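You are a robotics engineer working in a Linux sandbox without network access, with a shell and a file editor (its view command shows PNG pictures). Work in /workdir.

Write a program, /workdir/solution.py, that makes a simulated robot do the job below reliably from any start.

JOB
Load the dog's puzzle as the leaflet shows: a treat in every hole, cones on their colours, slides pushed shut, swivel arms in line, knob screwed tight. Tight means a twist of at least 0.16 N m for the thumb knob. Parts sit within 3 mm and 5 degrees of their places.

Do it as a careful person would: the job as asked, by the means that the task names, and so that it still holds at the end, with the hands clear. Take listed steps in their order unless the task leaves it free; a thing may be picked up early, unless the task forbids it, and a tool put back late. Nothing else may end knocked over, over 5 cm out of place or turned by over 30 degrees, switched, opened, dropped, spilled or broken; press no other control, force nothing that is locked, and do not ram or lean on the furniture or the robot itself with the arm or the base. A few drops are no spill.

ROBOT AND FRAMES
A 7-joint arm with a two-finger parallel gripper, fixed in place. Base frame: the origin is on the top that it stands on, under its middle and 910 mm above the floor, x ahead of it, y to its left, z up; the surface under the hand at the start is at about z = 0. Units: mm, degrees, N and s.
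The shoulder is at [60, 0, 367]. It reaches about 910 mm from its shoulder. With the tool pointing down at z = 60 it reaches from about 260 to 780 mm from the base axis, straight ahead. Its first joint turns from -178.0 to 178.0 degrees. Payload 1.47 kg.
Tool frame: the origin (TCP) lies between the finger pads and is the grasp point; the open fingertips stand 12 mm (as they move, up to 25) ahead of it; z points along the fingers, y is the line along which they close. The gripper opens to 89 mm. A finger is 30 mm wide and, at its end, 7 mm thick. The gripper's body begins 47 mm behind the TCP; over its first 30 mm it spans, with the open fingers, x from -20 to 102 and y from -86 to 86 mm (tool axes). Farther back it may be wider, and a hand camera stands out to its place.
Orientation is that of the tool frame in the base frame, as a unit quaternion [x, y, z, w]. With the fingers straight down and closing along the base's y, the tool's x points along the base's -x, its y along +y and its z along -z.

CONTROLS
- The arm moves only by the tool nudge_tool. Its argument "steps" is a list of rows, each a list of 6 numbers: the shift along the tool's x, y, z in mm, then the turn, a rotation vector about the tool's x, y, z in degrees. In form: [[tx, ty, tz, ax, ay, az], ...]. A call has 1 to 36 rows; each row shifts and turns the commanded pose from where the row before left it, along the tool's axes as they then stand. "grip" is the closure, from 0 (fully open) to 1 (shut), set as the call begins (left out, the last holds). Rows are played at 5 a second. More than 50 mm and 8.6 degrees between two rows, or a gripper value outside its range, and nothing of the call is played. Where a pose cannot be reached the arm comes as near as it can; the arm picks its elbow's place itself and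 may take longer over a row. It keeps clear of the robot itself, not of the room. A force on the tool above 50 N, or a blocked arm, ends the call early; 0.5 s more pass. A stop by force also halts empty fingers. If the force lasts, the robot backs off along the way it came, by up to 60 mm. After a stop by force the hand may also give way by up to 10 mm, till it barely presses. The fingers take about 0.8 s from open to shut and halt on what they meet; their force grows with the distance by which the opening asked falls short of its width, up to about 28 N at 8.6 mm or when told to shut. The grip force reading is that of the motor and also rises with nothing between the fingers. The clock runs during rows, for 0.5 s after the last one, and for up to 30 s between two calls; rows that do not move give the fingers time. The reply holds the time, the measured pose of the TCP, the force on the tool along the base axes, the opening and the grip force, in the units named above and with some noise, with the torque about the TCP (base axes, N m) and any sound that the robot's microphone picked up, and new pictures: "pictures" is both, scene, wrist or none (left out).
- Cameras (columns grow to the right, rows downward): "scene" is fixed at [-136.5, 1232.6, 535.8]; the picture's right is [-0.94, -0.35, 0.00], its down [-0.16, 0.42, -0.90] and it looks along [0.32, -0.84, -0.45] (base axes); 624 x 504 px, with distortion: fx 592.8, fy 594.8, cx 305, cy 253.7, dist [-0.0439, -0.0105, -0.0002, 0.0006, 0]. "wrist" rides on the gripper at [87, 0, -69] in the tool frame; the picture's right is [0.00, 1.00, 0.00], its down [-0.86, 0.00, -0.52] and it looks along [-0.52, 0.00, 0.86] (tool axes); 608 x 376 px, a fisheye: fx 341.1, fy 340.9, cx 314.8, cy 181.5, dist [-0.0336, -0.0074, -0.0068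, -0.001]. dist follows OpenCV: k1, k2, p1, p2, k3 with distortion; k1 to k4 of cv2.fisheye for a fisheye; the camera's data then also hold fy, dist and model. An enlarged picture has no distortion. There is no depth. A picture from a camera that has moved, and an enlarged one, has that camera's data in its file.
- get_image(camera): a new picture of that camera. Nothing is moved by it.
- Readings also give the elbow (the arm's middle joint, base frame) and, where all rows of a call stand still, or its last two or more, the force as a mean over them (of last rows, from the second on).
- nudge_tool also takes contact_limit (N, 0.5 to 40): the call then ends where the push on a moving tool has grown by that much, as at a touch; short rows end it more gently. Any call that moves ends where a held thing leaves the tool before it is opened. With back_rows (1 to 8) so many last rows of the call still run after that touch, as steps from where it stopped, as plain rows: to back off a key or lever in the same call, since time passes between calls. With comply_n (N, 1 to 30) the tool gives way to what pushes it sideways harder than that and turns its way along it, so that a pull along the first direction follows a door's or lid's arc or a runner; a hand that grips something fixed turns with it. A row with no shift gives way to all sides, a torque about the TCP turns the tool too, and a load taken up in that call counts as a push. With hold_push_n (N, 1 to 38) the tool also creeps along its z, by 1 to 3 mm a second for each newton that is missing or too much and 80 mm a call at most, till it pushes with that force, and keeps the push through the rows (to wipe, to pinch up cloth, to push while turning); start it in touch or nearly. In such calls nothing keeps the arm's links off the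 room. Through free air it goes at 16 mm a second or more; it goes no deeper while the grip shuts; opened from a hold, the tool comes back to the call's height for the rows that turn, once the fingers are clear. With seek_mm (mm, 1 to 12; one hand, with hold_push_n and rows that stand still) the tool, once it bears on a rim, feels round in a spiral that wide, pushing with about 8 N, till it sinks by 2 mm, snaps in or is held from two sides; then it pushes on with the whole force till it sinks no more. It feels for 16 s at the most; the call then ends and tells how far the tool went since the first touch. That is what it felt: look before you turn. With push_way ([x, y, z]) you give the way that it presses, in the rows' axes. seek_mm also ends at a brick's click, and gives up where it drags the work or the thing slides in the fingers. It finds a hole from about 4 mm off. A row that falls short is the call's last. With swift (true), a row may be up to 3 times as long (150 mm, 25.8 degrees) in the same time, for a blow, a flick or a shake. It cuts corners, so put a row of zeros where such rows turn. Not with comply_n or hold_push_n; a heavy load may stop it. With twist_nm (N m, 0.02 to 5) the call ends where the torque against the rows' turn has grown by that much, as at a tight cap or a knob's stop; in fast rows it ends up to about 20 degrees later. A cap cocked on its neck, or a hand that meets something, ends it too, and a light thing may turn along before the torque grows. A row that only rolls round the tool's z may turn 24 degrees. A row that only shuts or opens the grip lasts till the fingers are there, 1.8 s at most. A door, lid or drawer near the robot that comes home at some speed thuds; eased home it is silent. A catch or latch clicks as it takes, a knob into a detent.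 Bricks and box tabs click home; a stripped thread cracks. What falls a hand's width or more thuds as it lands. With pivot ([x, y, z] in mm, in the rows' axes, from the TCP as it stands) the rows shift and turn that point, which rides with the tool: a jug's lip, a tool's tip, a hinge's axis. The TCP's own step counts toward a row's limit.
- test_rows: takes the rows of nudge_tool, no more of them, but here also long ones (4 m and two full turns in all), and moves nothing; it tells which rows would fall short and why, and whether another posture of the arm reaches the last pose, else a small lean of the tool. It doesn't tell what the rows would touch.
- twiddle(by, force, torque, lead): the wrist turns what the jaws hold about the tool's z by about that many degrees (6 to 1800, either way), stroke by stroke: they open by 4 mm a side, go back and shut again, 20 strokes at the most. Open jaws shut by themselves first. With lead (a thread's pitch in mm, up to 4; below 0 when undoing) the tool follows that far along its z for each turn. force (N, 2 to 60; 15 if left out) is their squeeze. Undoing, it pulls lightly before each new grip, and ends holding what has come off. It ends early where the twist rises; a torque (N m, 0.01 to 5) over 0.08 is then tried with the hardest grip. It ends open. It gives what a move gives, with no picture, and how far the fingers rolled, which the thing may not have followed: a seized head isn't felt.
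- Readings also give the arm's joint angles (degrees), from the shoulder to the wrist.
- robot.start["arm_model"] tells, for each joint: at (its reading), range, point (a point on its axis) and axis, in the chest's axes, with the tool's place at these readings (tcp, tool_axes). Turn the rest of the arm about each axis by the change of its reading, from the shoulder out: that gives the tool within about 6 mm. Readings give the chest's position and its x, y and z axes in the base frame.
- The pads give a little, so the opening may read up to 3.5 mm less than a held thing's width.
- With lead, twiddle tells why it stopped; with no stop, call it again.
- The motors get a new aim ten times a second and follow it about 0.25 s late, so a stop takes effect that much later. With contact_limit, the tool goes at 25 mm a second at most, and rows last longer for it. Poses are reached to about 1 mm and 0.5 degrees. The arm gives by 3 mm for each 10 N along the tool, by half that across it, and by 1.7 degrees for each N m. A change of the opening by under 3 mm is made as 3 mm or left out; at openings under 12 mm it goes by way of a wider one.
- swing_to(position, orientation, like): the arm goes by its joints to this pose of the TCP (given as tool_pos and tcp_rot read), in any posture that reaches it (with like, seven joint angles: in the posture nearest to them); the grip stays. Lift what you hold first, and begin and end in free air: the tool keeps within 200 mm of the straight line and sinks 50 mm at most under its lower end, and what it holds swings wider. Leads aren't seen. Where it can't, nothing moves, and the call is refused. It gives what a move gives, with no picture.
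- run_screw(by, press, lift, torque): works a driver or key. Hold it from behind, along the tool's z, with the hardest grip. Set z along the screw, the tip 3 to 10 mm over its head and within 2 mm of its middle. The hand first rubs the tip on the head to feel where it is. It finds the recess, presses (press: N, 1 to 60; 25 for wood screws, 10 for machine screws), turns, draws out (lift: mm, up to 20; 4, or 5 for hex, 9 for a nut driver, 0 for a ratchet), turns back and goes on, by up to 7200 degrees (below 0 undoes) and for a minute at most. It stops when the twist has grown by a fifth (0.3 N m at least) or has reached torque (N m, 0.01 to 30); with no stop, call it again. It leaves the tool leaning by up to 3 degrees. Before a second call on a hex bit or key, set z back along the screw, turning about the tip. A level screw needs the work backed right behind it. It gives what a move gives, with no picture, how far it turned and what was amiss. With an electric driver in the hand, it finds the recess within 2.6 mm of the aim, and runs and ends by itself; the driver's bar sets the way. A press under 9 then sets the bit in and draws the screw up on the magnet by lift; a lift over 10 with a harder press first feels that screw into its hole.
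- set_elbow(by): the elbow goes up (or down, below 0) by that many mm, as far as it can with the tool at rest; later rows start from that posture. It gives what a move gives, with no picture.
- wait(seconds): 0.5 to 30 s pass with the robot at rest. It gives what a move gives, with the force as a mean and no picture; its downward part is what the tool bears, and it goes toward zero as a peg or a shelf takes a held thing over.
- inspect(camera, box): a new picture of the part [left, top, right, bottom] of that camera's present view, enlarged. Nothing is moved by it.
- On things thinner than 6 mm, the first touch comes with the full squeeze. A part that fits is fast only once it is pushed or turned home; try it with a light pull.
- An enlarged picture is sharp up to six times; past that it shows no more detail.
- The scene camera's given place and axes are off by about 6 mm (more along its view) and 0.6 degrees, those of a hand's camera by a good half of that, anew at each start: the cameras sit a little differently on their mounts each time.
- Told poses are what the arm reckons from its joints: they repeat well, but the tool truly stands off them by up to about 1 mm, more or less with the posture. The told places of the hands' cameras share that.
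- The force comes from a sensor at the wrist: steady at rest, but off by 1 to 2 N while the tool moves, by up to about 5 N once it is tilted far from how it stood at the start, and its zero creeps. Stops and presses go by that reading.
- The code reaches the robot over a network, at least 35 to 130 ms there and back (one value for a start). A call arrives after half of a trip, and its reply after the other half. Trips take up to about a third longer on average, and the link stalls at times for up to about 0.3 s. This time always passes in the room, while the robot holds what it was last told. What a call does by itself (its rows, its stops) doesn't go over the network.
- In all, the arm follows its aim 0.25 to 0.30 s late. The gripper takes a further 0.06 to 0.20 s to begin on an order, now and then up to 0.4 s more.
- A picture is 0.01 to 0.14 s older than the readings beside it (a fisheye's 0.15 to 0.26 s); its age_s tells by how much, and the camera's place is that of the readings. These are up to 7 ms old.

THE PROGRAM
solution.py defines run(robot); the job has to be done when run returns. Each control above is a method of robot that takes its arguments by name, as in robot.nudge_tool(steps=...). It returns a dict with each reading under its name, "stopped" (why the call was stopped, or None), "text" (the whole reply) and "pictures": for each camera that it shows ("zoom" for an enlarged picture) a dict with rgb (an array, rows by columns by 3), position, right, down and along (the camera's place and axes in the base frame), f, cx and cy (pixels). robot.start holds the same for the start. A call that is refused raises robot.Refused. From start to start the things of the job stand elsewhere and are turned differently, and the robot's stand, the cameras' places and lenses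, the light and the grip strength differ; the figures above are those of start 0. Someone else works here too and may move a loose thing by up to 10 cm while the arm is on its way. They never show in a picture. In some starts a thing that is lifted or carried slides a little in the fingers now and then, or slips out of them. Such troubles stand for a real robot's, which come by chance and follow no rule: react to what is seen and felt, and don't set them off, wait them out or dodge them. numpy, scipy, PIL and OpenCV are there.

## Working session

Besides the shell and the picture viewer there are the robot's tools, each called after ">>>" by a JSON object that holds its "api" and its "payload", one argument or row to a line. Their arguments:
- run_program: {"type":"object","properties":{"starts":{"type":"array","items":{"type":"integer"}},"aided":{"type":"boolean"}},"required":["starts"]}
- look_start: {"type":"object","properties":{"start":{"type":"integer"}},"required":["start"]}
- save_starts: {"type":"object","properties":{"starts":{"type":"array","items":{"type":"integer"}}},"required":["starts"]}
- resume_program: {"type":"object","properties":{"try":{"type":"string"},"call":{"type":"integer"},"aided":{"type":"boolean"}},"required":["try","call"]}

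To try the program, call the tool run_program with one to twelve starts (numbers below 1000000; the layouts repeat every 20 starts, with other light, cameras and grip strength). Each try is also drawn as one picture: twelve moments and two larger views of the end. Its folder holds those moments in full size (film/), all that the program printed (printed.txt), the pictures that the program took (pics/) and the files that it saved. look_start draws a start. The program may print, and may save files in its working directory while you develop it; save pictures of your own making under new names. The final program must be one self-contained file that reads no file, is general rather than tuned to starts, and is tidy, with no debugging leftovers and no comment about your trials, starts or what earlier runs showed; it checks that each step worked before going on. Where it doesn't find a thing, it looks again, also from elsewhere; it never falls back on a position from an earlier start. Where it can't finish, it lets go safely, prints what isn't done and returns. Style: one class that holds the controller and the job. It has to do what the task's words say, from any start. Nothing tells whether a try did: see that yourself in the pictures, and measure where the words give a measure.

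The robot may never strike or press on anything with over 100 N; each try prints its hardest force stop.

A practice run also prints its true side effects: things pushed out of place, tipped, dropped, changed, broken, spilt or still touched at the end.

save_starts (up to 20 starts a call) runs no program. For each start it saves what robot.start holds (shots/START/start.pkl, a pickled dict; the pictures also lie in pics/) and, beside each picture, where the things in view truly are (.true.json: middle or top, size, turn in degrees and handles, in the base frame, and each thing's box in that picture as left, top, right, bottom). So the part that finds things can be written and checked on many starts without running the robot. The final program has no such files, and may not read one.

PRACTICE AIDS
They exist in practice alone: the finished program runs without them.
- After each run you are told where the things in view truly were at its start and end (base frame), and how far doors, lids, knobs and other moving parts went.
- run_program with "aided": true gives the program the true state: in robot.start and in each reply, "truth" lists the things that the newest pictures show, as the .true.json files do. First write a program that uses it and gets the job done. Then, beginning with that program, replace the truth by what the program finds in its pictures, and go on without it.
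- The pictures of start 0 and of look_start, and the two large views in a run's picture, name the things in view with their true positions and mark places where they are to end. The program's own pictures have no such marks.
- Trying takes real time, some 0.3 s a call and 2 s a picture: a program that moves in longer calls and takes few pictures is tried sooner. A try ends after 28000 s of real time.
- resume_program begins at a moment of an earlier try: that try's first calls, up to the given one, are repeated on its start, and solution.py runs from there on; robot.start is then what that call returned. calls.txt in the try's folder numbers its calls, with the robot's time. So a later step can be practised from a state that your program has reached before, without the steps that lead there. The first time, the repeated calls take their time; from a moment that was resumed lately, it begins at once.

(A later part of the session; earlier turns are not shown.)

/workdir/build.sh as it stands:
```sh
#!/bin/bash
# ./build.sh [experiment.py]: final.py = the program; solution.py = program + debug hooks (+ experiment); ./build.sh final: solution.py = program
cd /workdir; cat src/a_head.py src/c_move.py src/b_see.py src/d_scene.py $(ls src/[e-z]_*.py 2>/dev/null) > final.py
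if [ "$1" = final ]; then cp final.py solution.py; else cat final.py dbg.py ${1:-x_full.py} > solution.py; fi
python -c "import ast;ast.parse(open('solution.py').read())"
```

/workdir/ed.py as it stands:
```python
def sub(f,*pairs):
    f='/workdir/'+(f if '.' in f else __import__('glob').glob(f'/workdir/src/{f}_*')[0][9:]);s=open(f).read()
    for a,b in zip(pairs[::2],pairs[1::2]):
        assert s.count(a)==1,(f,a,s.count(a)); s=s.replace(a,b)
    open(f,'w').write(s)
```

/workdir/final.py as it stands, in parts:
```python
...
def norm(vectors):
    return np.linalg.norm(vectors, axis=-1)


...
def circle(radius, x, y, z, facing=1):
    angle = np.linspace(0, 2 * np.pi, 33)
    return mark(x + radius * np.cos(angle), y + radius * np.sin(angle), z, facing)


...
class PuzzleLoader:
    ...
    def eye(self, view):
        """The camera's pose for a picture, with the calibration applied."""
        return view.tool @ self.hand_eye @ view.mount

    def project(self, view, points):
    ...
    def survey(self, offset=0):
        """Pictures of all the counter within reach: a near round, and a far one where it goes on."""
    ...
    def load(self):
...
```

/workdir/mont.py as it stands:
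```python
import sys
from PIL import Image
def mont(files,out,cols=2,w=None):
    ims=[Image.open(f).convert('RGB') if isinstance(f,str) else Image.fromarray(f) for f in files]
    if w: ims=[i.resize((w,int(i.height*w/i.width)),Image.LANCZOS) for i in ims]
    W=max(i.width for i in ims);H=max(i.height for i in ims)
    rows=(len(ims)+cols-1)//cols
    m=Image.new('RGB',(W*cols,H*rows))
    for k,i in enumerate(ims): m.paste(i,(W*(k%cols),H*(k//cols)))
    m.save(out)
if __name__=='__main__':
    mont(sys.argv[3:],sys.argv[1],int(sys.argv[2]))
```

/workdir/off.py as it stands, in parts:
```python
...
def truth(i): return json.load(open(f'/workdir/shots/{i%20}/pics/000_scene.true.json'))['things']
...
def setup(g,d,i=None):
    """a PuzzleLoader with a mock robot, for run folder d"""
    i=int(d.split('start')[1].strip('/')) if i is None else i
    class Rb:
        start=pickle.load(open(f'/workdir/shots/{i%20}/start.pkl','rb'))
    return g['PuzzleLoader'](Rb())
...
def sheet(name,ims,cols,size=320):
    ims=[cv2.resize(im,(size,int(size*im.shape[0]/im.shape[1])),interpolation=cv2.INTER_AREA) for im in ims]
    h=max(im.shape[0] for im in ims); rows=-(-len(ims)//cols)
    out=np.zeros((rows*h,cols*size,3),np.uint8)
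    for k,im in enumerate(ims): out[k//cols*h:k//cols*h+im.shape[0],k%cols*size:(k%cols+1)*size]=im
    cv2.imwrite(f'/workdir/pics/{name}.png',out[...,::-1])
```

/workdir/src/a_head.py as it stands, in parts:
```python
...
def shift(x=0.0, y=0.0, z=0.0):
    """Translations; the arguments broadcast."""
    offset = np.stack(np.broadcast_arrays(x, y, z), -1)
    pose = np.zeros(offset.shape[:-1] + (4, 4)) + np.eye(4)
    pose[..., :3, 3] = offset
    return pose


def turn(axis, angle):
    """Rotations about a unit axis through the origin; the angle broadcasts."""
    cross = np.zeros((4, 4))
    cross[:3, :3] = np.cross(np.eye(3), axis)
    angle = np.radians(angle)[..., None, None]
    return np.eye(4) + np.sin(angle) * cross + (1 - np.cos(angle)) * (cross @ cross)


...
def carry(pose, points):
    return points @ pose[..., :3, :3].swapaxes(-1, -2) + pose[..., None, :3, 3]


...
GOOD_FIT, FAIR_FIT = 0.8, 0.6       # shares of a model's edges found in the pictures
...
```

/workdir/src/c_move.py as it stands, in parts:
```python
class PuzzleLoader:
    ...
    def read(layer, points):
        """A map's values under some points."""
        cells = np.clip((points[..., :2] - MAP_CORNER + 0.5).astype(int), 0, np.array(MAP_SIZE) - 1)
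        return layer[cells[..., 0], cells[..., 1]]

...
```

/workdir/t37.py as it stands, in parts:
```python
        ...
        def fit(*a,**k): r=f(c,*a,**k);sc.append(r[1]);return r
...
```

```bash
cd /workdir && cat show.py; cat off.py; cat x_res.py; cat dbg.py; ls runs
```

```text
"""show.py RUN n[:h|:b|:l|:s<seat idx>] ... : views with overlays (h held refit, b base, l loose parts)"""
from off import *
import sys
exec(open('final.py').read());G=globals()
d=sorted(glob.glob(f'runs/{sys.argv[1]}*'),key=len)[0];c=setup(G,d);ims=[]
for a in sys.argv[2:]:
    n,_,what=a.partition(':');v=view(G,c,d,int(n));im=(255*(v.rgb/255.)**.7).astype(np.uint8)
    if im.shape[0]<im.shape[1]: im=np.vstack([im,np.zeros((im.shape[1]-im.shape[0],)+im.shape[1:],np.uint8)])
    if 'h' in what:
        m=PARTS[c.held.kind];v.hand=v.hand[:9];p0=v.tool@c.held.offset;draw(c,v,m,p0,im=im,col=(255,0,0))
        p,s=c.fit(m,p0,[v],(4,3,2,1.2,.8,.5),slack=(4,1,4,1,8,1),axes=v.tool[:3,:3]);draw(c,v,m,p,im=im);print(n,round(s,2),gap(c.held.offset,np.linalg.inv(v.tool)@p))
    if 'b' in what: draw(c,v,BASE,c.base,im=im)
    if 'l' in what:
        for p in v.s['loose']:
            if (p['pose'][:3,3]-c.eye(v)[:3,3])@c.eye(v)[:3,2]>0: draw(c,v,PARTS[p['kind']],p['pose'],im=im)
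    if what[:1]=='s': s=list(leaflet())[int(what[1:])];draw(c,v,PARTS[s.kind],c.base@s.pose,im=im)
    cv2.putText(im,n,(5,25),0,.8,(255,255,0),2);ims.append(im)
cols=min(len(ims),3 if len(ims)<7 else 4);sheet('a',ims,cols,min(608,1500//cols))
import numpy as np,pickle,glob,json,cv2,time
from mont import mont
np.set_printoptions(precision=2,suppress=True,linewidth=200)
def survey(i): return pickle.load(open(glob.glob(f'/workdir/runs/00[56]_start{i}/shots.pkl')[0],'rb'))
def truth(i): return json.load(open(f'/workdir/shots/{i%20}/pics/000_scene.true.json'))['things']
def load(c,S):
    from scipy.spatial.transform import Rotation
    V=[]
    for s in S:
        c.state={'tool_pos':s['tool'][0],'tcp_rot':Rotation.from_matrix(s['tool'][1]).as_quat(),'gripper_width':s['w']};V.append(c.record(s))
    return V
def draw(c,v,model,pose,cover=(),k=1,col=(0,255,0),im=None):
    if im is None: im=cv2.resize((255*(v.rgb/255.)**.6).astype(np.uint8),None,fx=k,fy=k,interpolation=cv2.INTER_CUBIC)
    e=c.outline(model,pose,v,cover)
    for u in (c.project(v,e[:,:3]@pose[:3,:3].T+pose[:3,3])+.5)*k-.5: cv2.circle(im,(int(u[0]*8),int(u[1]*8)),8,col,-1,cv2.LINE_AA,3)
    return im
def setup(g,d,i=None):
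    """a PuzzleLoader with a mock robot, for run folder d"""
    i=int(d.split('start')[1].strip('/')) if i is None else i
    class Rb:
        start=pickle.load(open(f'/workdir/shots/{i%20}/start.pkl','rb'))
    return g['PuzzleLoader'](Rb())
def view(g,c,d,n,keep=False):
    s=pickle.load(open(f'{d}/v{n:03d}.pkl','rb')); c.state=s['state']
    c.held=s['held'] and g['Record'](**s['held'])
    if not keep: c.hand_eye,c.base,c.balance=s['hand_eye'],s['base'],s['balance']
    v=c.record(s['pic']); v.n=n; v.s=s
    return v
def sheet(name,ims,cols,size=320):
    ims=[cv2.resize(im,(size,int(size*im.shape[0]/im.shape[1])),interpolation=cv2.INTER_AREA) for im in ims]
    h=max(im.shape[0] for im in ims); rows=-(-len(ims)//cols)
    out=np.zeros((rows*h,cols*size,3),np.uint8)
    for k,im in enumerate(ims): out[k//cols*h:k//cols*h+im.shape[0],k%cols*size:(k%cols+1)*size]=im
    cv2.imwrite(f'/workdir/pics/{name}.png',out[...,::-1])


def resumed(robot):
    r = Spy(robot); r.start = dict(robot.wait(seconds=0.5))
    r.start.update(pictures=robot.get_image(camera='wrist')['pictures'], arm_model={'at': [-23.97, 5.52, -2.6, 120.29, 0.34, 54.19, 153.3], 'range': [[-175.0, 175.0], [-116.0, 118.0], [-175.0, 175.0], [-3.0, 181.0], [-175.0, 175.0], [-95.0, 178.0], [-175.0, 175.0]], 'point': [[60.0, 0.0, 0.0], [60.0, 0.0, 0.0], [85.7, -11.4, 291.7], [132.5, -34.8, 286.6], [421.2, -179.9, 149.1], [421.2, -179.9, 149.1], [489.1, -214.0, 52.2]], 'axis': [[0.0, 0.0, 1.0], [0.4063, 0.9137, 0.0], [0.0879, -0.0391, 0.9954], [0.4471, 0.8945, -0.0044], [0.7243, -0.3649, -0.5849], [0.4502, 0.8929, 0.0004], [0.0004, 0.0003, -1.0]], 'slides': [False, False, False, False, False, False, False], 'tcp': [489.2, -214.0, -97.6], 'tool_axes': [[-1.0, 0.0009, -0.0004], [0.0009, 1.0, 0.0003], [0.0004, 0.0003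, -1.0]]})
    r.start['chest position'], r.start['chest axes'] = [0.1, 0.0, 367.0], [[1.0, -0.0002, 0.0], [0.0002, 1.0, 0.0], [0.0, 0.0, 1.0]]
    return PuzzleLoader(r)


def restored(robot, src, call):
    import glob
    c = resumed(robot); d = '/workdir/runs/' + src
    P = pickle.load(gzip.open([x for x in sorted(glob.glob(d + '/p*.pkl')) if int(x[-8:-4]) >= call][0]))
    V = pickle.load(open(d + '/v030.pkl', 'rb'))
    c.elbow_room = P['room'].astype(np.float32).repeat(2, 0).repeat(2, 1); c.ground = P['ground'].astype(np.float32); c.tabletop = P['top']
    c.base, c.loose = P['base'], [Record(**p) for p in P['loose']]
    c.hand_eye, c.balance = V['hand_eye'], V['balance']
    S = list(leaflet()); k = [s.name for s in S].index(P['seat']); c.seated = S[:k]
    c.in_view = np.ones((690, 900), bool); c.in_the_open = c.elbow_room[::2, ::2] > 0; c.redraw()
    return c, S, k


DROPS = {}
_line_up = PuzzleLoader.line_up
def line_up(self, seat, entry):
    k = [s.name for s in leaflet()].index(seat.name)
    if DROPS.get(k):
        dx, dy, h = DROPS[k].pop(0)
        self.travel(shift(*self.base[:3, :2] @ (dx, dy)) @ self.carrying(entry, seat.rim + h))
        self.open_to(PARTS[seat.kind].width + 6); self.state = self.robot.wait(seconds=1)
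        log(f'DROPPED {seat.name} {dx} {dy} {h}')
        return None
    return _line_up(self, seat, entry)
PuzzleLoader.line_up = line_up


def go_on(c, S, first, last):
    try:
        for seat in S[first:last + 1]:
            m = c.fill(seat); print(seat.name, round(m, 2), round(c.state['t']), end='; ')
            if m == np.inf and seat.rim == POST_TOP: break
            c.seated.append(seat); c.redraw()
        c.withdraw()
    except Exception: log(traceback.format_exc()); print('CRASH', traceback.format_exc()[-400:])


# ---- development only
import pickle, time, functools, traceback
np.set_printoptions(precision=1, suppress=True, linewidth=250)
LOG = open('log.txt', 'w'); DEPTH = [0]; VIEWS = []
def brief(v):
    if isinstance(v, np.ndarray):
        if v.shape == (4, 4): return f'<{v[:3,3]} y{heading(v[:,0]):.1f} t{min(tilt(v),180-tilt(v)) if tilt(v)>135 else tilt(v):.1f}>'
        return str(v) if v.size < 13 else f'arr{v.shape}'
    if isinstance(v, Record):
        if hasattr(v, 'rgb'): return f'v{v.n}'
        if hasattr(v, 'name'): return v.name
        if hasattr(v, 'corners'): return getattr(v, 'colour', 'body')
        return '{' + ' '.join(f'{k}={brief(x)}' for k, x in vars(v).items() if k in ('kind', 'pose', 'offset', 'cost', 'direct', 'merit', 'hold', 'misfit')) + '}'
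    if isinstance(v, (list, tuple)): return '[' + ','.join(brief(x) for x in v[:8]) + ']'
    if isinstance(v, (float, np.floating)): return f'{v:.2f}'
    return str(v)[:60]
def log(*a): print('  ' * DEPTH[0], *a, file=LOG, flush=True, sep='')
def traced(name, head=False):
    f = getattr(PuzzleLoader, name, None)
    if f is None: return
    @functools.wraps(f)
    def g(self, *a, **k):
        t = time.process_time()
        args = ' '.join([brief(x) for x in a] + [f'{n}={brief(x)}' for n, x in k.items() if n not in ('cover', 'axes', 'slack')])
        if head: log(f'>{name} {args} @{self.state["t"]} #{CALLS[0]}'); DEPTH[0] += 1
        try: r = f(self, *a, **k)
        finally: DEPTH[0] -= head
        log(f'<{name} ' if head else f'{name} {args} ', '-> ', brief(r), f' ({time.process_time()-t:.1f})')
        return r
    setattr(PuzzleLoader, name, g)
CALLS = [0]
class Spy:
    def __init__(s, r): s.r = r; s.start = r.start; s.Refused = r.Refused
    def __getattr__(s, n):
        def g(**k):
            try: r = getattr(s.r, n)(**k)
            except s.r.Refused as e: log(f'!! {n} refused {np.array(k.get("position",0))} {np.array(k.get("like",0))} {str(e)[:200]}'); raise
            CALLS[0] += 1
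            extra = [l for l in r['text'].split('\n') if any(w in l for w in ('sound', 'heard', 'microphone', 'thud', 'click'))]
            if r.get('stopped') or extra or 'grip' in k or n == 'twiddle':
                log(f'. #{CALLS[0]} {n} g={k.get("grip",-1):.2f} {r.get("tool_pos")} F{r.get("ft_force")} w{r.get("gripper_width")} {r.get("grasp_force")}N {(r.get("stopped") or "")[:110]} {extra or ""} {r.get("fingers rolled","")}')
            return r
        return g
_record = PuzzleLoader.record
def record(self, picture):
    v = _record(self, picture); v.n = len(VIEWS)
    VIEWS.append(None)
    pickle.dump(dict(pic=picture, state={k: self.state[k] for k in ('tool_pos', 'tcp_rot', 'gripper_width', 'joint angles')}, held=self.held and dict(kind=self.held.kind, offset=self.held.offset), hand_eye=self.hand_eye, base=self.base, balance=self.balance, call=CALLS[0],
                     loose=[dict(kind=p.kind, pose=p.pose) for p in self.loose], seated=[getattr(s, 'name', '') for s in self.seated]), open(f'v{v.n:03d}.pkl', 'wb'))
    return v
PuzzleLoader.record = record
for n in 'look_round calibrate study fill pick place set_aside find_base tighten align check line_up push_shut nudge make_room'.split(): traced(n, True)
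for n in 'measure plan see_base see_held lower best_stroke best_put'.split(): traced(n)
_fit = PuzzleLoader.fit
def fit(self, model, pose, views, *a, **k):
    r = _fit(self, model, pose, views, *a, **k)
    import sys
    who = sys._getframe(1).f_code.co_name
    if who == 'see_seat': SEAT.append(round(r[1], 2))
    elif who not in ('recognise', 'measure', 'lies_there'): log(f'fit {who} {brief(views)} {r[1]:.2f} d{gap(pose, r[0])}')
    return r
PuzzleLoader.fit = fit
SEAT = []
_see_seat = PuzzleLoader.see_seat
def see_seat(self, seat):
    SEAT.clear(); r = _see_seat(self, seat)
    log(f'fit see_seat [v{len(VIEWS)-1}] {max(SEAT):.2f} n{len(SEAT)} first {SEAT[0]} ', '' if r is None else gap(self.base @ seat.pose, r))
    return r
PuzzleLoader.see_seat = see_seat
_travel = PuzzleLoader.travel
def travel(self, goal):
    r = _travel(self, goal)
    if not r: log('travel failed ', brief(goal))
    return r
PuzzleLoader.travel = travel
_plan = PuzzleLoader.plan
def plan(self, part, seat, attempt):
    pickle.dump(dict(room=self.elbow_room[::2,::2].astype(np.float16), ground=self.ground.astype(np.uint8), top=self.tabletop, loose=[vars(p) for p in self.loose], i=[p is part for p in self.loose].index(True), base=self.base, seat=seat.name, balked=self.balked), gzip.open(f'p{CALLS[0]:04d}.pkl', 'wb'))
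    return _plan(self, part, seat, attempt)
PuzzleLoader.plan = plan
import gzip

_follow = PuzzleLoader.follow
def follow(self, leg):
    t = self.state['t']; r = _follow(self, leg)
    STAT['straight' if leg.straight else 'glide' if leg.tight.any() else 'swing'] += self.state['t'] - t
    if not r or leg.cost > 100: log(f'leg {"straight" if leg.straight else "curved"} tight {leg.tight}/{len(leg.poses)} cost {leg.cost:.0f} {self.state["t"]-t:.0f}s -> {r} {brief(leg.poses[-1])}')
    return r
PuzzleLoader.follow = follow
STAT = dict(straight=0, glide=0, swing=0)
002_start0
003_start0
004_start0
005_start0
005_start1
005_start2
005_start3
005_start4
005_start5
005_start6
005_start7
005_start8
005_start9
006_start10
006_start11
006_start12
006_start13
006_start14
006_start15
006_start16
006_start17
006_start18
006_start19
007_start6
008_start6
009_start6
010_start6
011_start6
012_start1
012_start15
012_start6
013_start0
013_start1
013_start18
013_start5
013_start7
013_start9
014_start1
015_start11
015_start17
015_start5
015_start7
015_start8
015_start9
016_start8
017_start8
018_start1
019_start11
019_start2
019_start3
019_start7
019_start8
019_start9
020_start8
021_start8
022_start3
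023_start3
024_start2
```

```bash
cd /workdir && ./build.sh && grep -n "DROPPED\|>check" runs/024_start2/log.txt | head -12; python show.py 024_start2 50:s2 52:s2 54:s2 39:s1
```

```text
15:    DROPPED treat under the blue cone 1 1 85
38:    DROPPED treat under the green cone -60 -20 60
147:    DROPPED treat under the yellow cone 6 3 50
2471:    DROPPED treat under the right slide -60 0 60
2677:    DROPPED left slide 1 1 85
2767:    DROPPED right slide 30 60 50
3302:    DROPPED blue cone 1 1 85
3351:    DROPPED green cone -50 -10 60
3434:    DROPPED yellow cone 4 3 18
4253:    DROPPED lower swivel arm 2 1 18
```

View /workdir/pics/a.png

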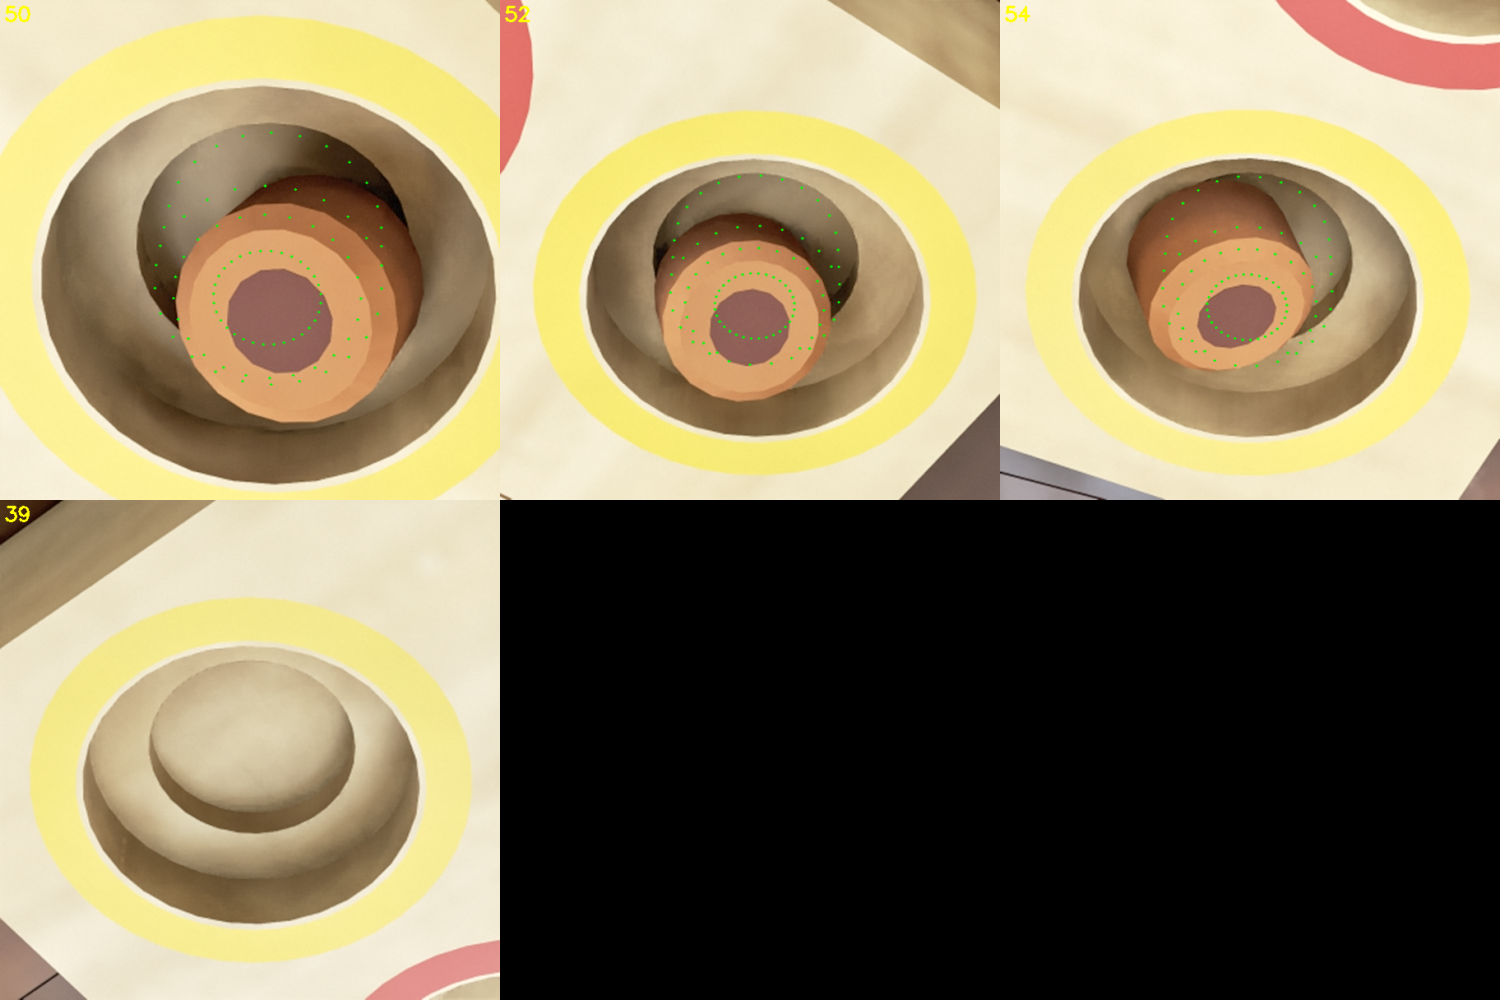

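```bash
cd /workdir && cat > e8.py <<'E'
from ed import sub
sub('f', '''        leaning = [pose @ shift(*model.middle + 3 * Z) @ spin @ turn(Y, lean) @ shift(*-model.middle)
                   for lean in model.rests[1:3] for spin in turns]
        best, sighted = FAIR_FIT, None
        for starts, sway, doubt in ((level, 2, 0), (leaning, 20, 0.1)):
''', '''        leaning = [pose @ spin @ shift(*model.middle + (aside, 0, 3)) @ turn(Y, lean)
                   @ shift(*-model.middle)
                   for lean, aside in ((20, -5), (20, 0), (40, 3), (90, 0)) for spin in turns]
        best, sighted = FAIR_FIT, None
        for starts, sway, doubt in ((level, 2, 0), (leaning, 20, 0.18)):
''')
E
python e8.py && ./build.sh && time python t37.py
```

```text
019_start11 29 88:slide:-0.29 90:slide:-0.36 92:slide:-0.42 294:arm:0.61/m0.1t0 296:arm:-0.56 298:arm:0.65/m0.6t1
019_start2 25 
019_start3 19 99:slide:0.65/m0.4t0 101:slide:0.65/m0.4t0 212:arm:-0.00
019_start7 25 
019_start8 5 
019_start9 14 
024_start2 35 7:treat:0.98/m0.5t0 14:treat:-0.62 16:treat:-0.50 18:treat:-0.55 37:treat:0.97/m0.3t0 39:treat:-0.71 41:treat:-0.56 43:treat:-0.48 50:treat:0.87/m1.8t18 52:treat:0.92/m1.8t18 54:treat:0.96/m1.8t18 375:treat:-0.00 377:treat:-0.46 379:treat:-0.56 386:treat:-0.00 388:treat:-0.50 390:treat:-0.47 400:treat:0.92/m0.2t0 402:treat:-0.69 404:treat:-0.53 406:treat:-0.46 408:treat:-0.56 415:treat:-0.64 417:treat:-0.48 419:treat:-0.55 776:blue:0.93/m5.7t20 778:blue:-0.62 780:blue:0.71/m1.0t0 787:green:-0.53 789:green:-0.53 791:green:-0.60 812:green:0.94/m0.1t0 819:yellow:-0.52 821:yellow:-0.41 823:yellow:-0.64
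real	0m14.281s
user	0m17.226s
sys	0m1.030s
```

```bash
cd /workdir && python show.py 024_start2 776:s8 778:s8 780:s8
```

```text
(no output)
```

View /workdir/pics/a.png

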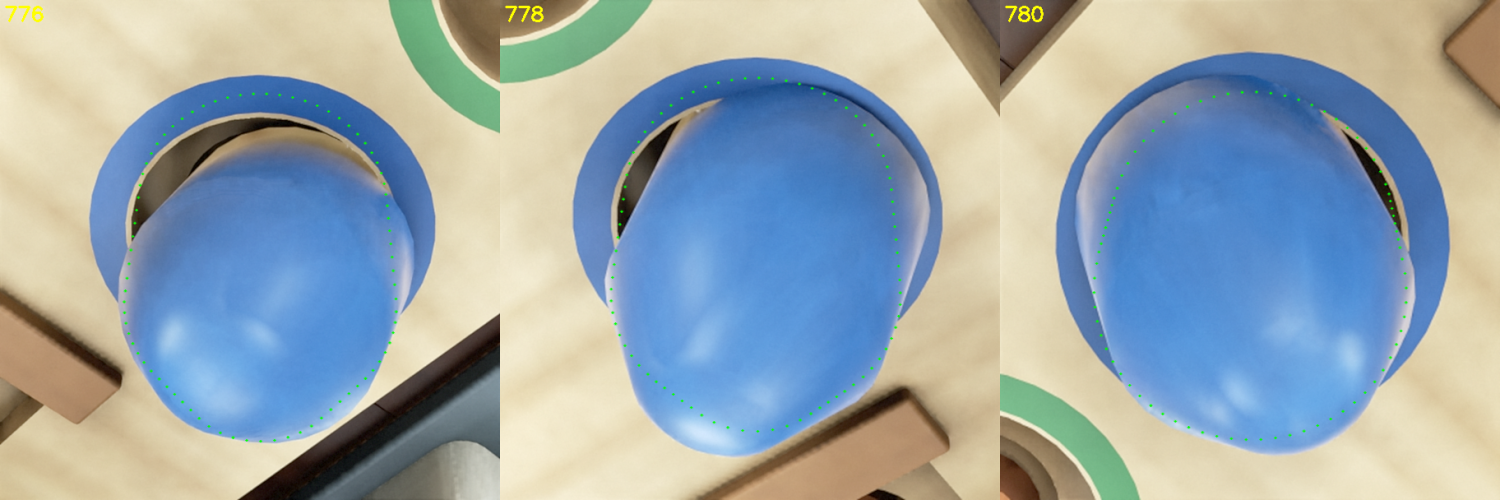

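```bash
cd /workdir && cat > e9.py <<'E'
from ed import sub
sub('f', '''        leaning = [pose @ spin @ shift(*model.middle + (aside, 0, 3)) @ turn(Y, lean)
                   @ shift(*-model.middle)
                   for lean, aside in ((20, -5), (20, 0), (40, 3), (90, 0)) for spin in turns]
        best, sighted = FAIR_FIT, None
        for starts, sway, doubt in ((level, 2, 0), (leaning, 20, 0.18)):
            for start in starts:
                found, score = self.fit(model, start, [view], (4, 3, 2, 1.2, 0.8, 0.6),
                                        slack=(4, 4, 2, sway, sway, 6), cover=cover)
                if score - doubt > best:
                    best, sighted = score - doubt, found
''', '''        leaning = [pose @ spin @ shift(x=aside) @ leant(model, lean)
                   for lean, aside in ((20, -5), (20, 0), (40, 3), (90, 0)) for spin in turns]
        best, sighted = 0.0, None
        for starts, sway, least in ((level, 2, FAIR_FIT), (leaning, 20, GOOD_FIT)):
            for start in starts:
                found, score = self.fit(model, start, [view], (4, 3, 2, 1.2, 0.8, 0.6),
                                        slack=(4, 4, 2, sway, sway, 6), cover=cover)
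                if score > max(best, least):
                    best, sighted = score, found
''')
sub('d', '''        pose = shift(*point[:2]) @ turn(Z, yaw) @ turn(Y, lean) @ shift(*-model.middle)
        return shift(z=self.read(self.support, point) - carry(pose, model.corners)[:, 2].min()) @ pose
''', '''        return shift(*point[:2], self.read(self.support, point)) @ turn(Z, yaw) @ leant(model, lean)
''')
sub('a', '''def seat_for(''', '''def leant(model, lean):
    """The pose in which a part leans on the plane z = 0 with its middle over the origin."""
    pose = turn(Y, lean) @ shift(*-model.middle)
    return shift(z=-carry(pose, model.corners)[:, 2].min()) @ pose


def seat_for(''')
E
python e9.py && ./build.sh && time python t37.py | tail -1
```

```text
024_start2 35 7:treat:0.98/m0.5t0 14:treat:-0.62 16:treat:-0.44 18:treat:-0.50 37:treat:0.97/m0.3t0 39:treat:-0.63 41:treat:-0.55 43:treat:-0.52 50:treat:0.87/m1.8t18 52:treat:0.92/m1.8t18 54:treat:0.94/m1.8t18 375:treat:-0.00 377:treat:-0.49 379:treat:-0.45 386:treat:-0.00 388:treat:-0.51 390:treat:-0.50 400:treat:0.92/m0.2t0 402:treat:-0.69 404:treat:-0.47 406:treat:-0.41 408:treat:-0.56 415:treat:-0.61 417:treat:-0.52 419:treat:-0.54 776:blue:0.88/m5.7t20 778:blue:0.90/m5.4t19 780:blue:0.67/m1.0t0 787:green:-0.60 789:green:-0.53 791:green:-0.55 812:green:0.94/m0.1t0 819:yellow:-0.52 821:yellow:-0.39 823:yellow:-0.51
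real	0m13.858s
user	0m17.092s
sys	0m0.968s
```

```bash
cd /workdir && time python t9.py 2>&1 | cut -c1-220
```

```text
      0 10s mat121 ar 2.14  li 2.07/1.06x2  sl 1.81/1.01x1  tr 1.70  kn 1.54  [491 -99]
      1 10s mat116 ar 1.46  li 2.25/1.01x1  sl 1.19  tr 1.76/0.96x1  kn 1.32  [ 398 -202]
      2 10s mat118 ar 1.98  li 2.11  sl 1.80/1.07x1  tr 1.46  kn 1.47  [434  -5]
      3 9s mat120 ar 1.85  li 2.09/1.20x3  sl 1.78/1.09x1  tr 1.87  kn 1.43  [246  -9]
      4 12s mat120 ar 2.16  li 2.28/1.05x3  sl 1.86/1.05x1  tr 1.60  kn 1.67  [  97 -516]
      5 10s mat121 ar 2.15  li 2.19/1.16x2  sl 1.81/1.11x1  tr 1.27  kn 1.51  [ 350 -181]
      6 11s mat120 ar 2.00  li 1.99  sl 1.89/1.08x1  tr 1.53  kn 1.54  [ 110 -274]
      7 9s mat120 ar 2.11  li 2.24  sl 1.76/1.08x1  tr 1.79  kn 1.15  [ 502 -137]ye 2.20/0.98x1  
      8 11s mat110 ar 1.72  li 2.06/0.97x1  sl 1.64/1.05x1  tr MISS7[537 405][463 287][499 223][440 -27][656 107][644 265][421  74] 1.42/1.72x7  kn 1.67  [  94 -572]bl MISS1[694 151] /1.63x1  gr MISS1[500 -77] /2.20x1  r
      9 11s mat119 ar 2.12  li 2.16/1.20x1  sl 1.84/1.03x1  tr 1.28  kn 1.99/1.13x1  [ 368 -251]
     10 9s mat120 ar 1.94  li 2.21  sl 1.75/1.09x1  tr 1.68  kn 1.52/0.97x1  [ 388 -132]
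     11 10s mat119 ar 2.09  li 2.04  sl 1.70/1.05x1  tr 1.51  kn 1.34  [ 452 -191]ye 2.25/0.99x1  
     12 11s mat120 ar 2.19  li 2.11  sl 1.72/1.06x1  tr 1.36  kn 1.48  [  51 -447]bl MISS1[620 -72] /1.97x1  ye MISS1[492 365] /2.12x1  
     13 10s mat120 ar 2.13  li 2.25/1.13x2  sl 1.74/1.05x1  tr 1.59  kn 1.57  [ 154 -358]
     14 9s mat119 ar MISS1 2.19  li 2.07/0.95x1  sl 1.71/1.05x1  tr 1.60  kn 1.50  [502  67]
     15 10s mat118 ar 2.06/0.99x1  li 2.20/1.06x1  sl 1.92/1.08x1  tr 1.22  kn 1.80  [ 457 -348]
     16 9s mat119 ar 2.12  li 2.13  sl 1.70/1.05x1  tr 1.68/1.00x1  kn 1.64  [ 463 -163]
     17 9s mat119 ar 1.81  li 2.14  sl 1.74/1.02x1  tr 1.12  kn 1.21  [470  10]
     18 11s mat118 ar 2.03  li 2.29  sl 1.81/1.14x1  tr 1.66  kn 1.83  [ 472 -283]
     19 10s mat120 ar 1.84  li 2.17/1.07x3  sl 1.87/1.11x1  tr 1.64  kn 1.55  [ 299 -355]
_start1 11s mat116 ar 2.24  li 2.28  sl 1.77/1.11x1  tr 1.78  kn 1.41  [ 398 -203]
_start6 10s mat119 ar 2.20  li 1.81  sl 1.89/1.06x1  tr 1.82  kn 1.52  [ 115 -272]
start15 12s mat120 ar 2.10  li 2.18/0.98x1  sl 1.84/0.97x1  tr 1.47  kn 1.80  [ 451 -356]
real	2m29.174s
user	4m42.348s
sys	0m4.049s
```

```bash
cd /workdir && python - <<'E'
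from off import *
for t in truth(14):
    if 'arm' in t['name'] or 'base' in t['name'] or 'lid' in t['name']: print({k:v for k,v in t.items() if k!='box'})
S=survey(14);print(len(S))
exec(open('final.py').read());G=globals()
c=setup(G,'x_start14');V=load(c,S)
P=[np.array(t.get('middle') or t.get('top')) for t in truth(14) if 'arm' in t['name']]
ims=[]
for p in P:
    for v in sorted(V,key=lambda v:np.linalg.norm(c.eye(v)[:3,3]-p))[:3]:
        u=c.project(v,p[None])[0];im=(255*(v.rgb/255.)**.7).astype(np.uint8);cv2.circle(im,(int(u[0]),int(u[1])),4,(255,0,0),1);ims.append(im)
sheet('a',ims,3,500)
E
```

```text
{'name': 'dog puzzle base', 'centre': [292.0, 180.0, 52.0], 'size': [300.0, 210.0, 104.0], 'yaw': -88.0, 'tilt': 0, 'foot_top_z': [0.0, 105.0]}
{'name': 'slide cover', 'centre': [200.0, -214.0, 24.0], 'size': [50.0, 46.0, 28.0], 'yaw': -79.0, 'tilt': 0, 'foot_top_z': [10.0, 38.0]}
11Traceback (most recent call last):
  File "<stdin>", line 12, in <module>
  File "/workdir/off.py", line 31, in sheet
    h=max(im.shape[0] for im in ims); rows=-(-len(ims)//cols)
ValueError: max() iterable argument is empty
```

```bash
cd /workdir && python - <<'E'
from off import *
S=survey(14)
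exec(open('final.py').read());G=globals()
c=setup(G,'x_start14');V=load(c,S)
p=np.array([100,0,0.])
ims=[(255*(v.rgb/255.)**.7).astype(np.uint8) for v in sorted(V,key=lambda v:np.linalg.norm(c.eye(v)[:3,3]-p))[:6]]
sheet('a',ims,2,608)
E
```

```text
(no output)
```

>>> {"api": "look_start", "payload": {
  "start": 14
}}

```text
t: 0.0
tool_pos: [364.3, 375.3, 334.1]
tcp_rot: [-0.001, 1.0, 0.0, 0.001]
ft_force: [0.0, 0.0, 0.0]
wrist_torque: [0.0, 0.0, 0.0]
gripper_width: 89.0
grasp_force: 0.1
joint angles: [45.3, 2.3, 5.8, 113.1, -0.3, 64.6, -128.9]
elbow: [101.0, 48.9, 658.0]
chest position: [0.2, -0.0, 367.0]
chest axes: [[1.0, 0.0004, 0.0], [-0.0004, 1.0, 0.0], [0.0, 0.0, 1.0]]
pictures: runs/025_start14/pics/000_scene.png, runs/025_start14/pics/000_wrist.png
```

View /workdir/pics/a.png

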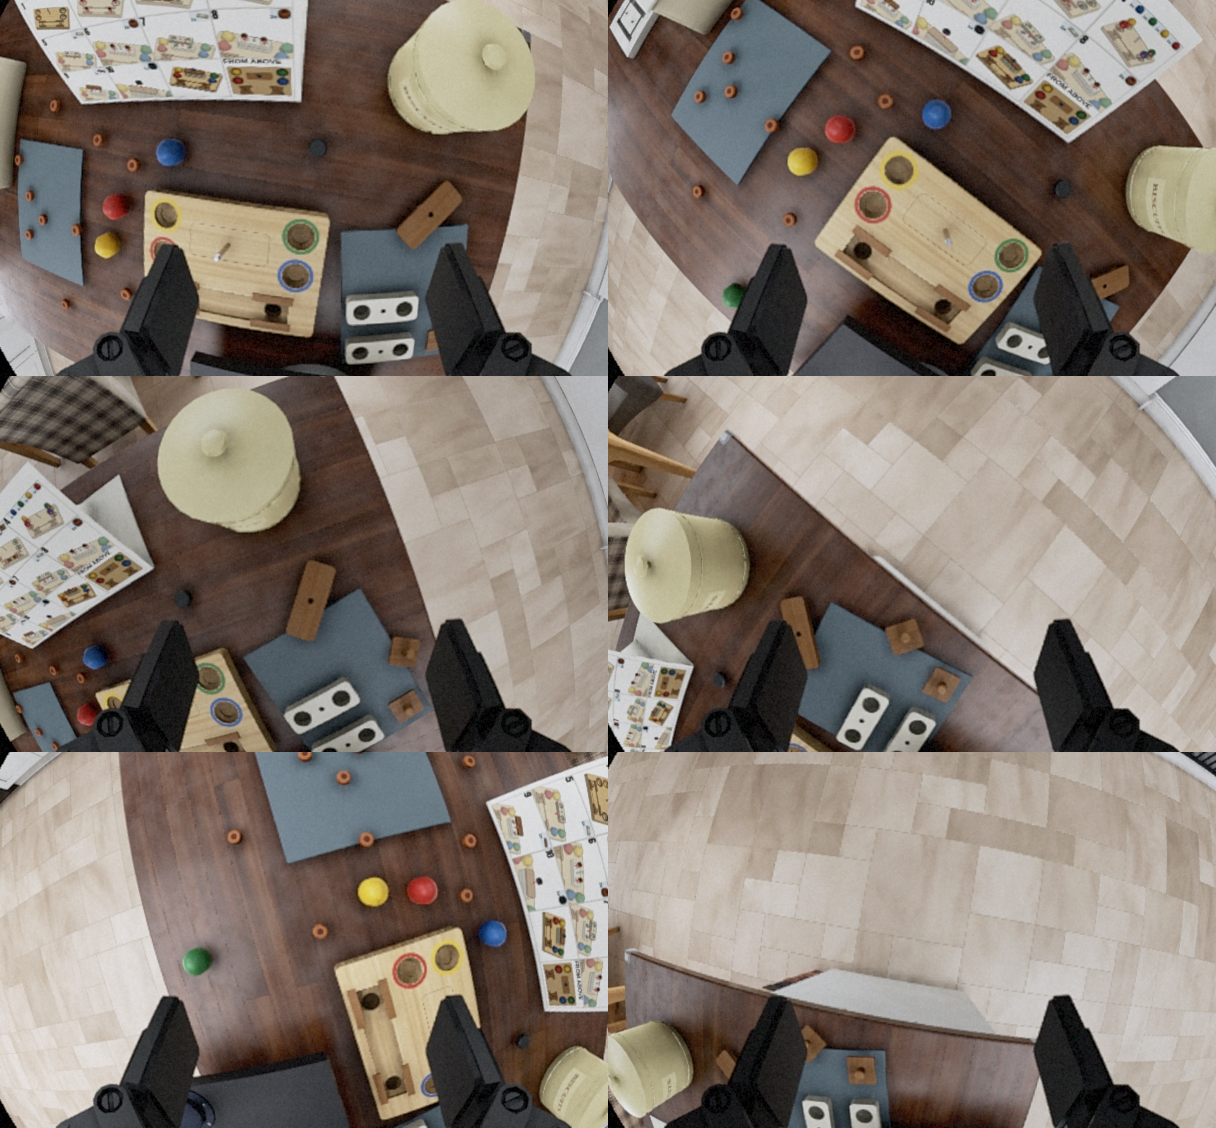

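```bash
cd /workdir && ./build.sh && cat x_full.py && cat sum.py
```

```text
def run(robot):
    c = PuzzleLoader(Spy(robot))
    try: c.load()
    except Exception: log(traceback.format_exc()); print('CRASH', traceback.format_exc()[-300:])
    print(c.state['t'], 's', CALLS[0], 'calls', round(time.process_time()), 'cpu', {k: round(v) for k, v in STAT.items()})
"""sum.py RUN : one line of anomalies for each fill"""
import sys,glob,re
for d in sorted(glob.glob(f'/workdir/runs/{sys.argv[1]}*')):
    try: L=open(d+'/log.txt').read().split('\n')
    except OSError: print(d,'no log');continue
    print('==',d.split('/')[-1],open(d+'/printed.txt').read().strip().replace('\n',' | ')[-150:])
    cur=['start',0];ev=[];cnt={}
    def flush():
        if ev: print(f'  L{cur[1]} {cur[0]}:',' '.join(ev)[:int(sys.argv[2]) if len(sys.argv)>2 else 260])
    for k,l in enumerate(L):
        s=l.strip()
        if s.startswith('>fill'): flush();cur=[re.sub('treat under the|treat in the|swivel ','t',s[6:].split('@')[0].strip())+' '+s.split()[-1],k+1];ev=[]
        elif s.startswith('<study -> None'): ev.append('study-')
        elif s.startswith('<pick -> False'): ev.append('pick-')
        elif s.startswith('<line_up -> None'): ev.append('lineup-')
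        elif s.startswith('<place -> False'): ev.append('PLACE-')
        elif s.startswith('<check') and float(re.search('misfit=([\\w.]+)',s)[1])>1: ev.append('MISFIT'+re.search('misfit=([\\w.]+)',s)[1])
        elif s.startswith('>nudge'): ev.append('NUDGE')
        elif s.startswith('DROPPED'): ev.append('DROP')
        elif s.startswith('>align'): ev.append('ALIGN')
        elif s.startswith('leg') and '-> False' in s: ev.append('LEG-')
        elif s.startswith('<calibrate -> False'): ev.append('CALIB-')
        elif s.startswith('>look_round') and cur[1]: ev.append('LOOK')
        elif s.startswith('>find_base'): ev.append('FINDBASE')
        elif s.startswith('<set_aside'): ev.append('aside'+'+-'['False' in s])
        elif s.startswith('travel failed'): ev.append('trav-')
        elif s.startswith('!!'): ev.append('refused')
        elif s.startswith('lower') and 'False' in s: ev.append('low-')
        elif s.startswith('best_put') and 'None' in s: ev.append('noput')
        elif s.startswith('plan'):
            m=re.search(r'cost=([\d.]+)',s.split('->')[-1])
            if not m: ev.append('NOPLAN')
            elif float(m[1])>60: ev.append(f'cost{float(m[1]):.0f}')
        elif s.startswith('fit') and 'calibrate' not in s:
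            m=re.match(r'fit (\w+) \[(v\d+).*?\] ([\d.]+)',s)
            if float(m[3])<.72: ev.append(f'{m[1].replace("see_","")}:{m[2]}={m[3][1:]}')
        elif s.startswith('measure'):
            m=re.search(r',(v\d+)\] -> ([\d.]+)',s)
            if float(m[2])<.8: ev.append(f'meas:{m[1]}={m[2][1:]}')
        elif s.startswith('. #'):
            if re.search('thud|crack',s): ev.append('THUD'+s.split()[1])
            elif re.search('left the|slip',s): ev.append('SLIP'+s.split()[1])
            elif 'N stopped' in s and 'changed by as much' not in s or re.search(r'N [a-z]',s) and 'changed by as much' not in s and 'twiddle' not in s: ev.append('STOP'+s.split()[1])
        elif s.startswith('Traceback'): ev.append('CRASH')
    flush()
```

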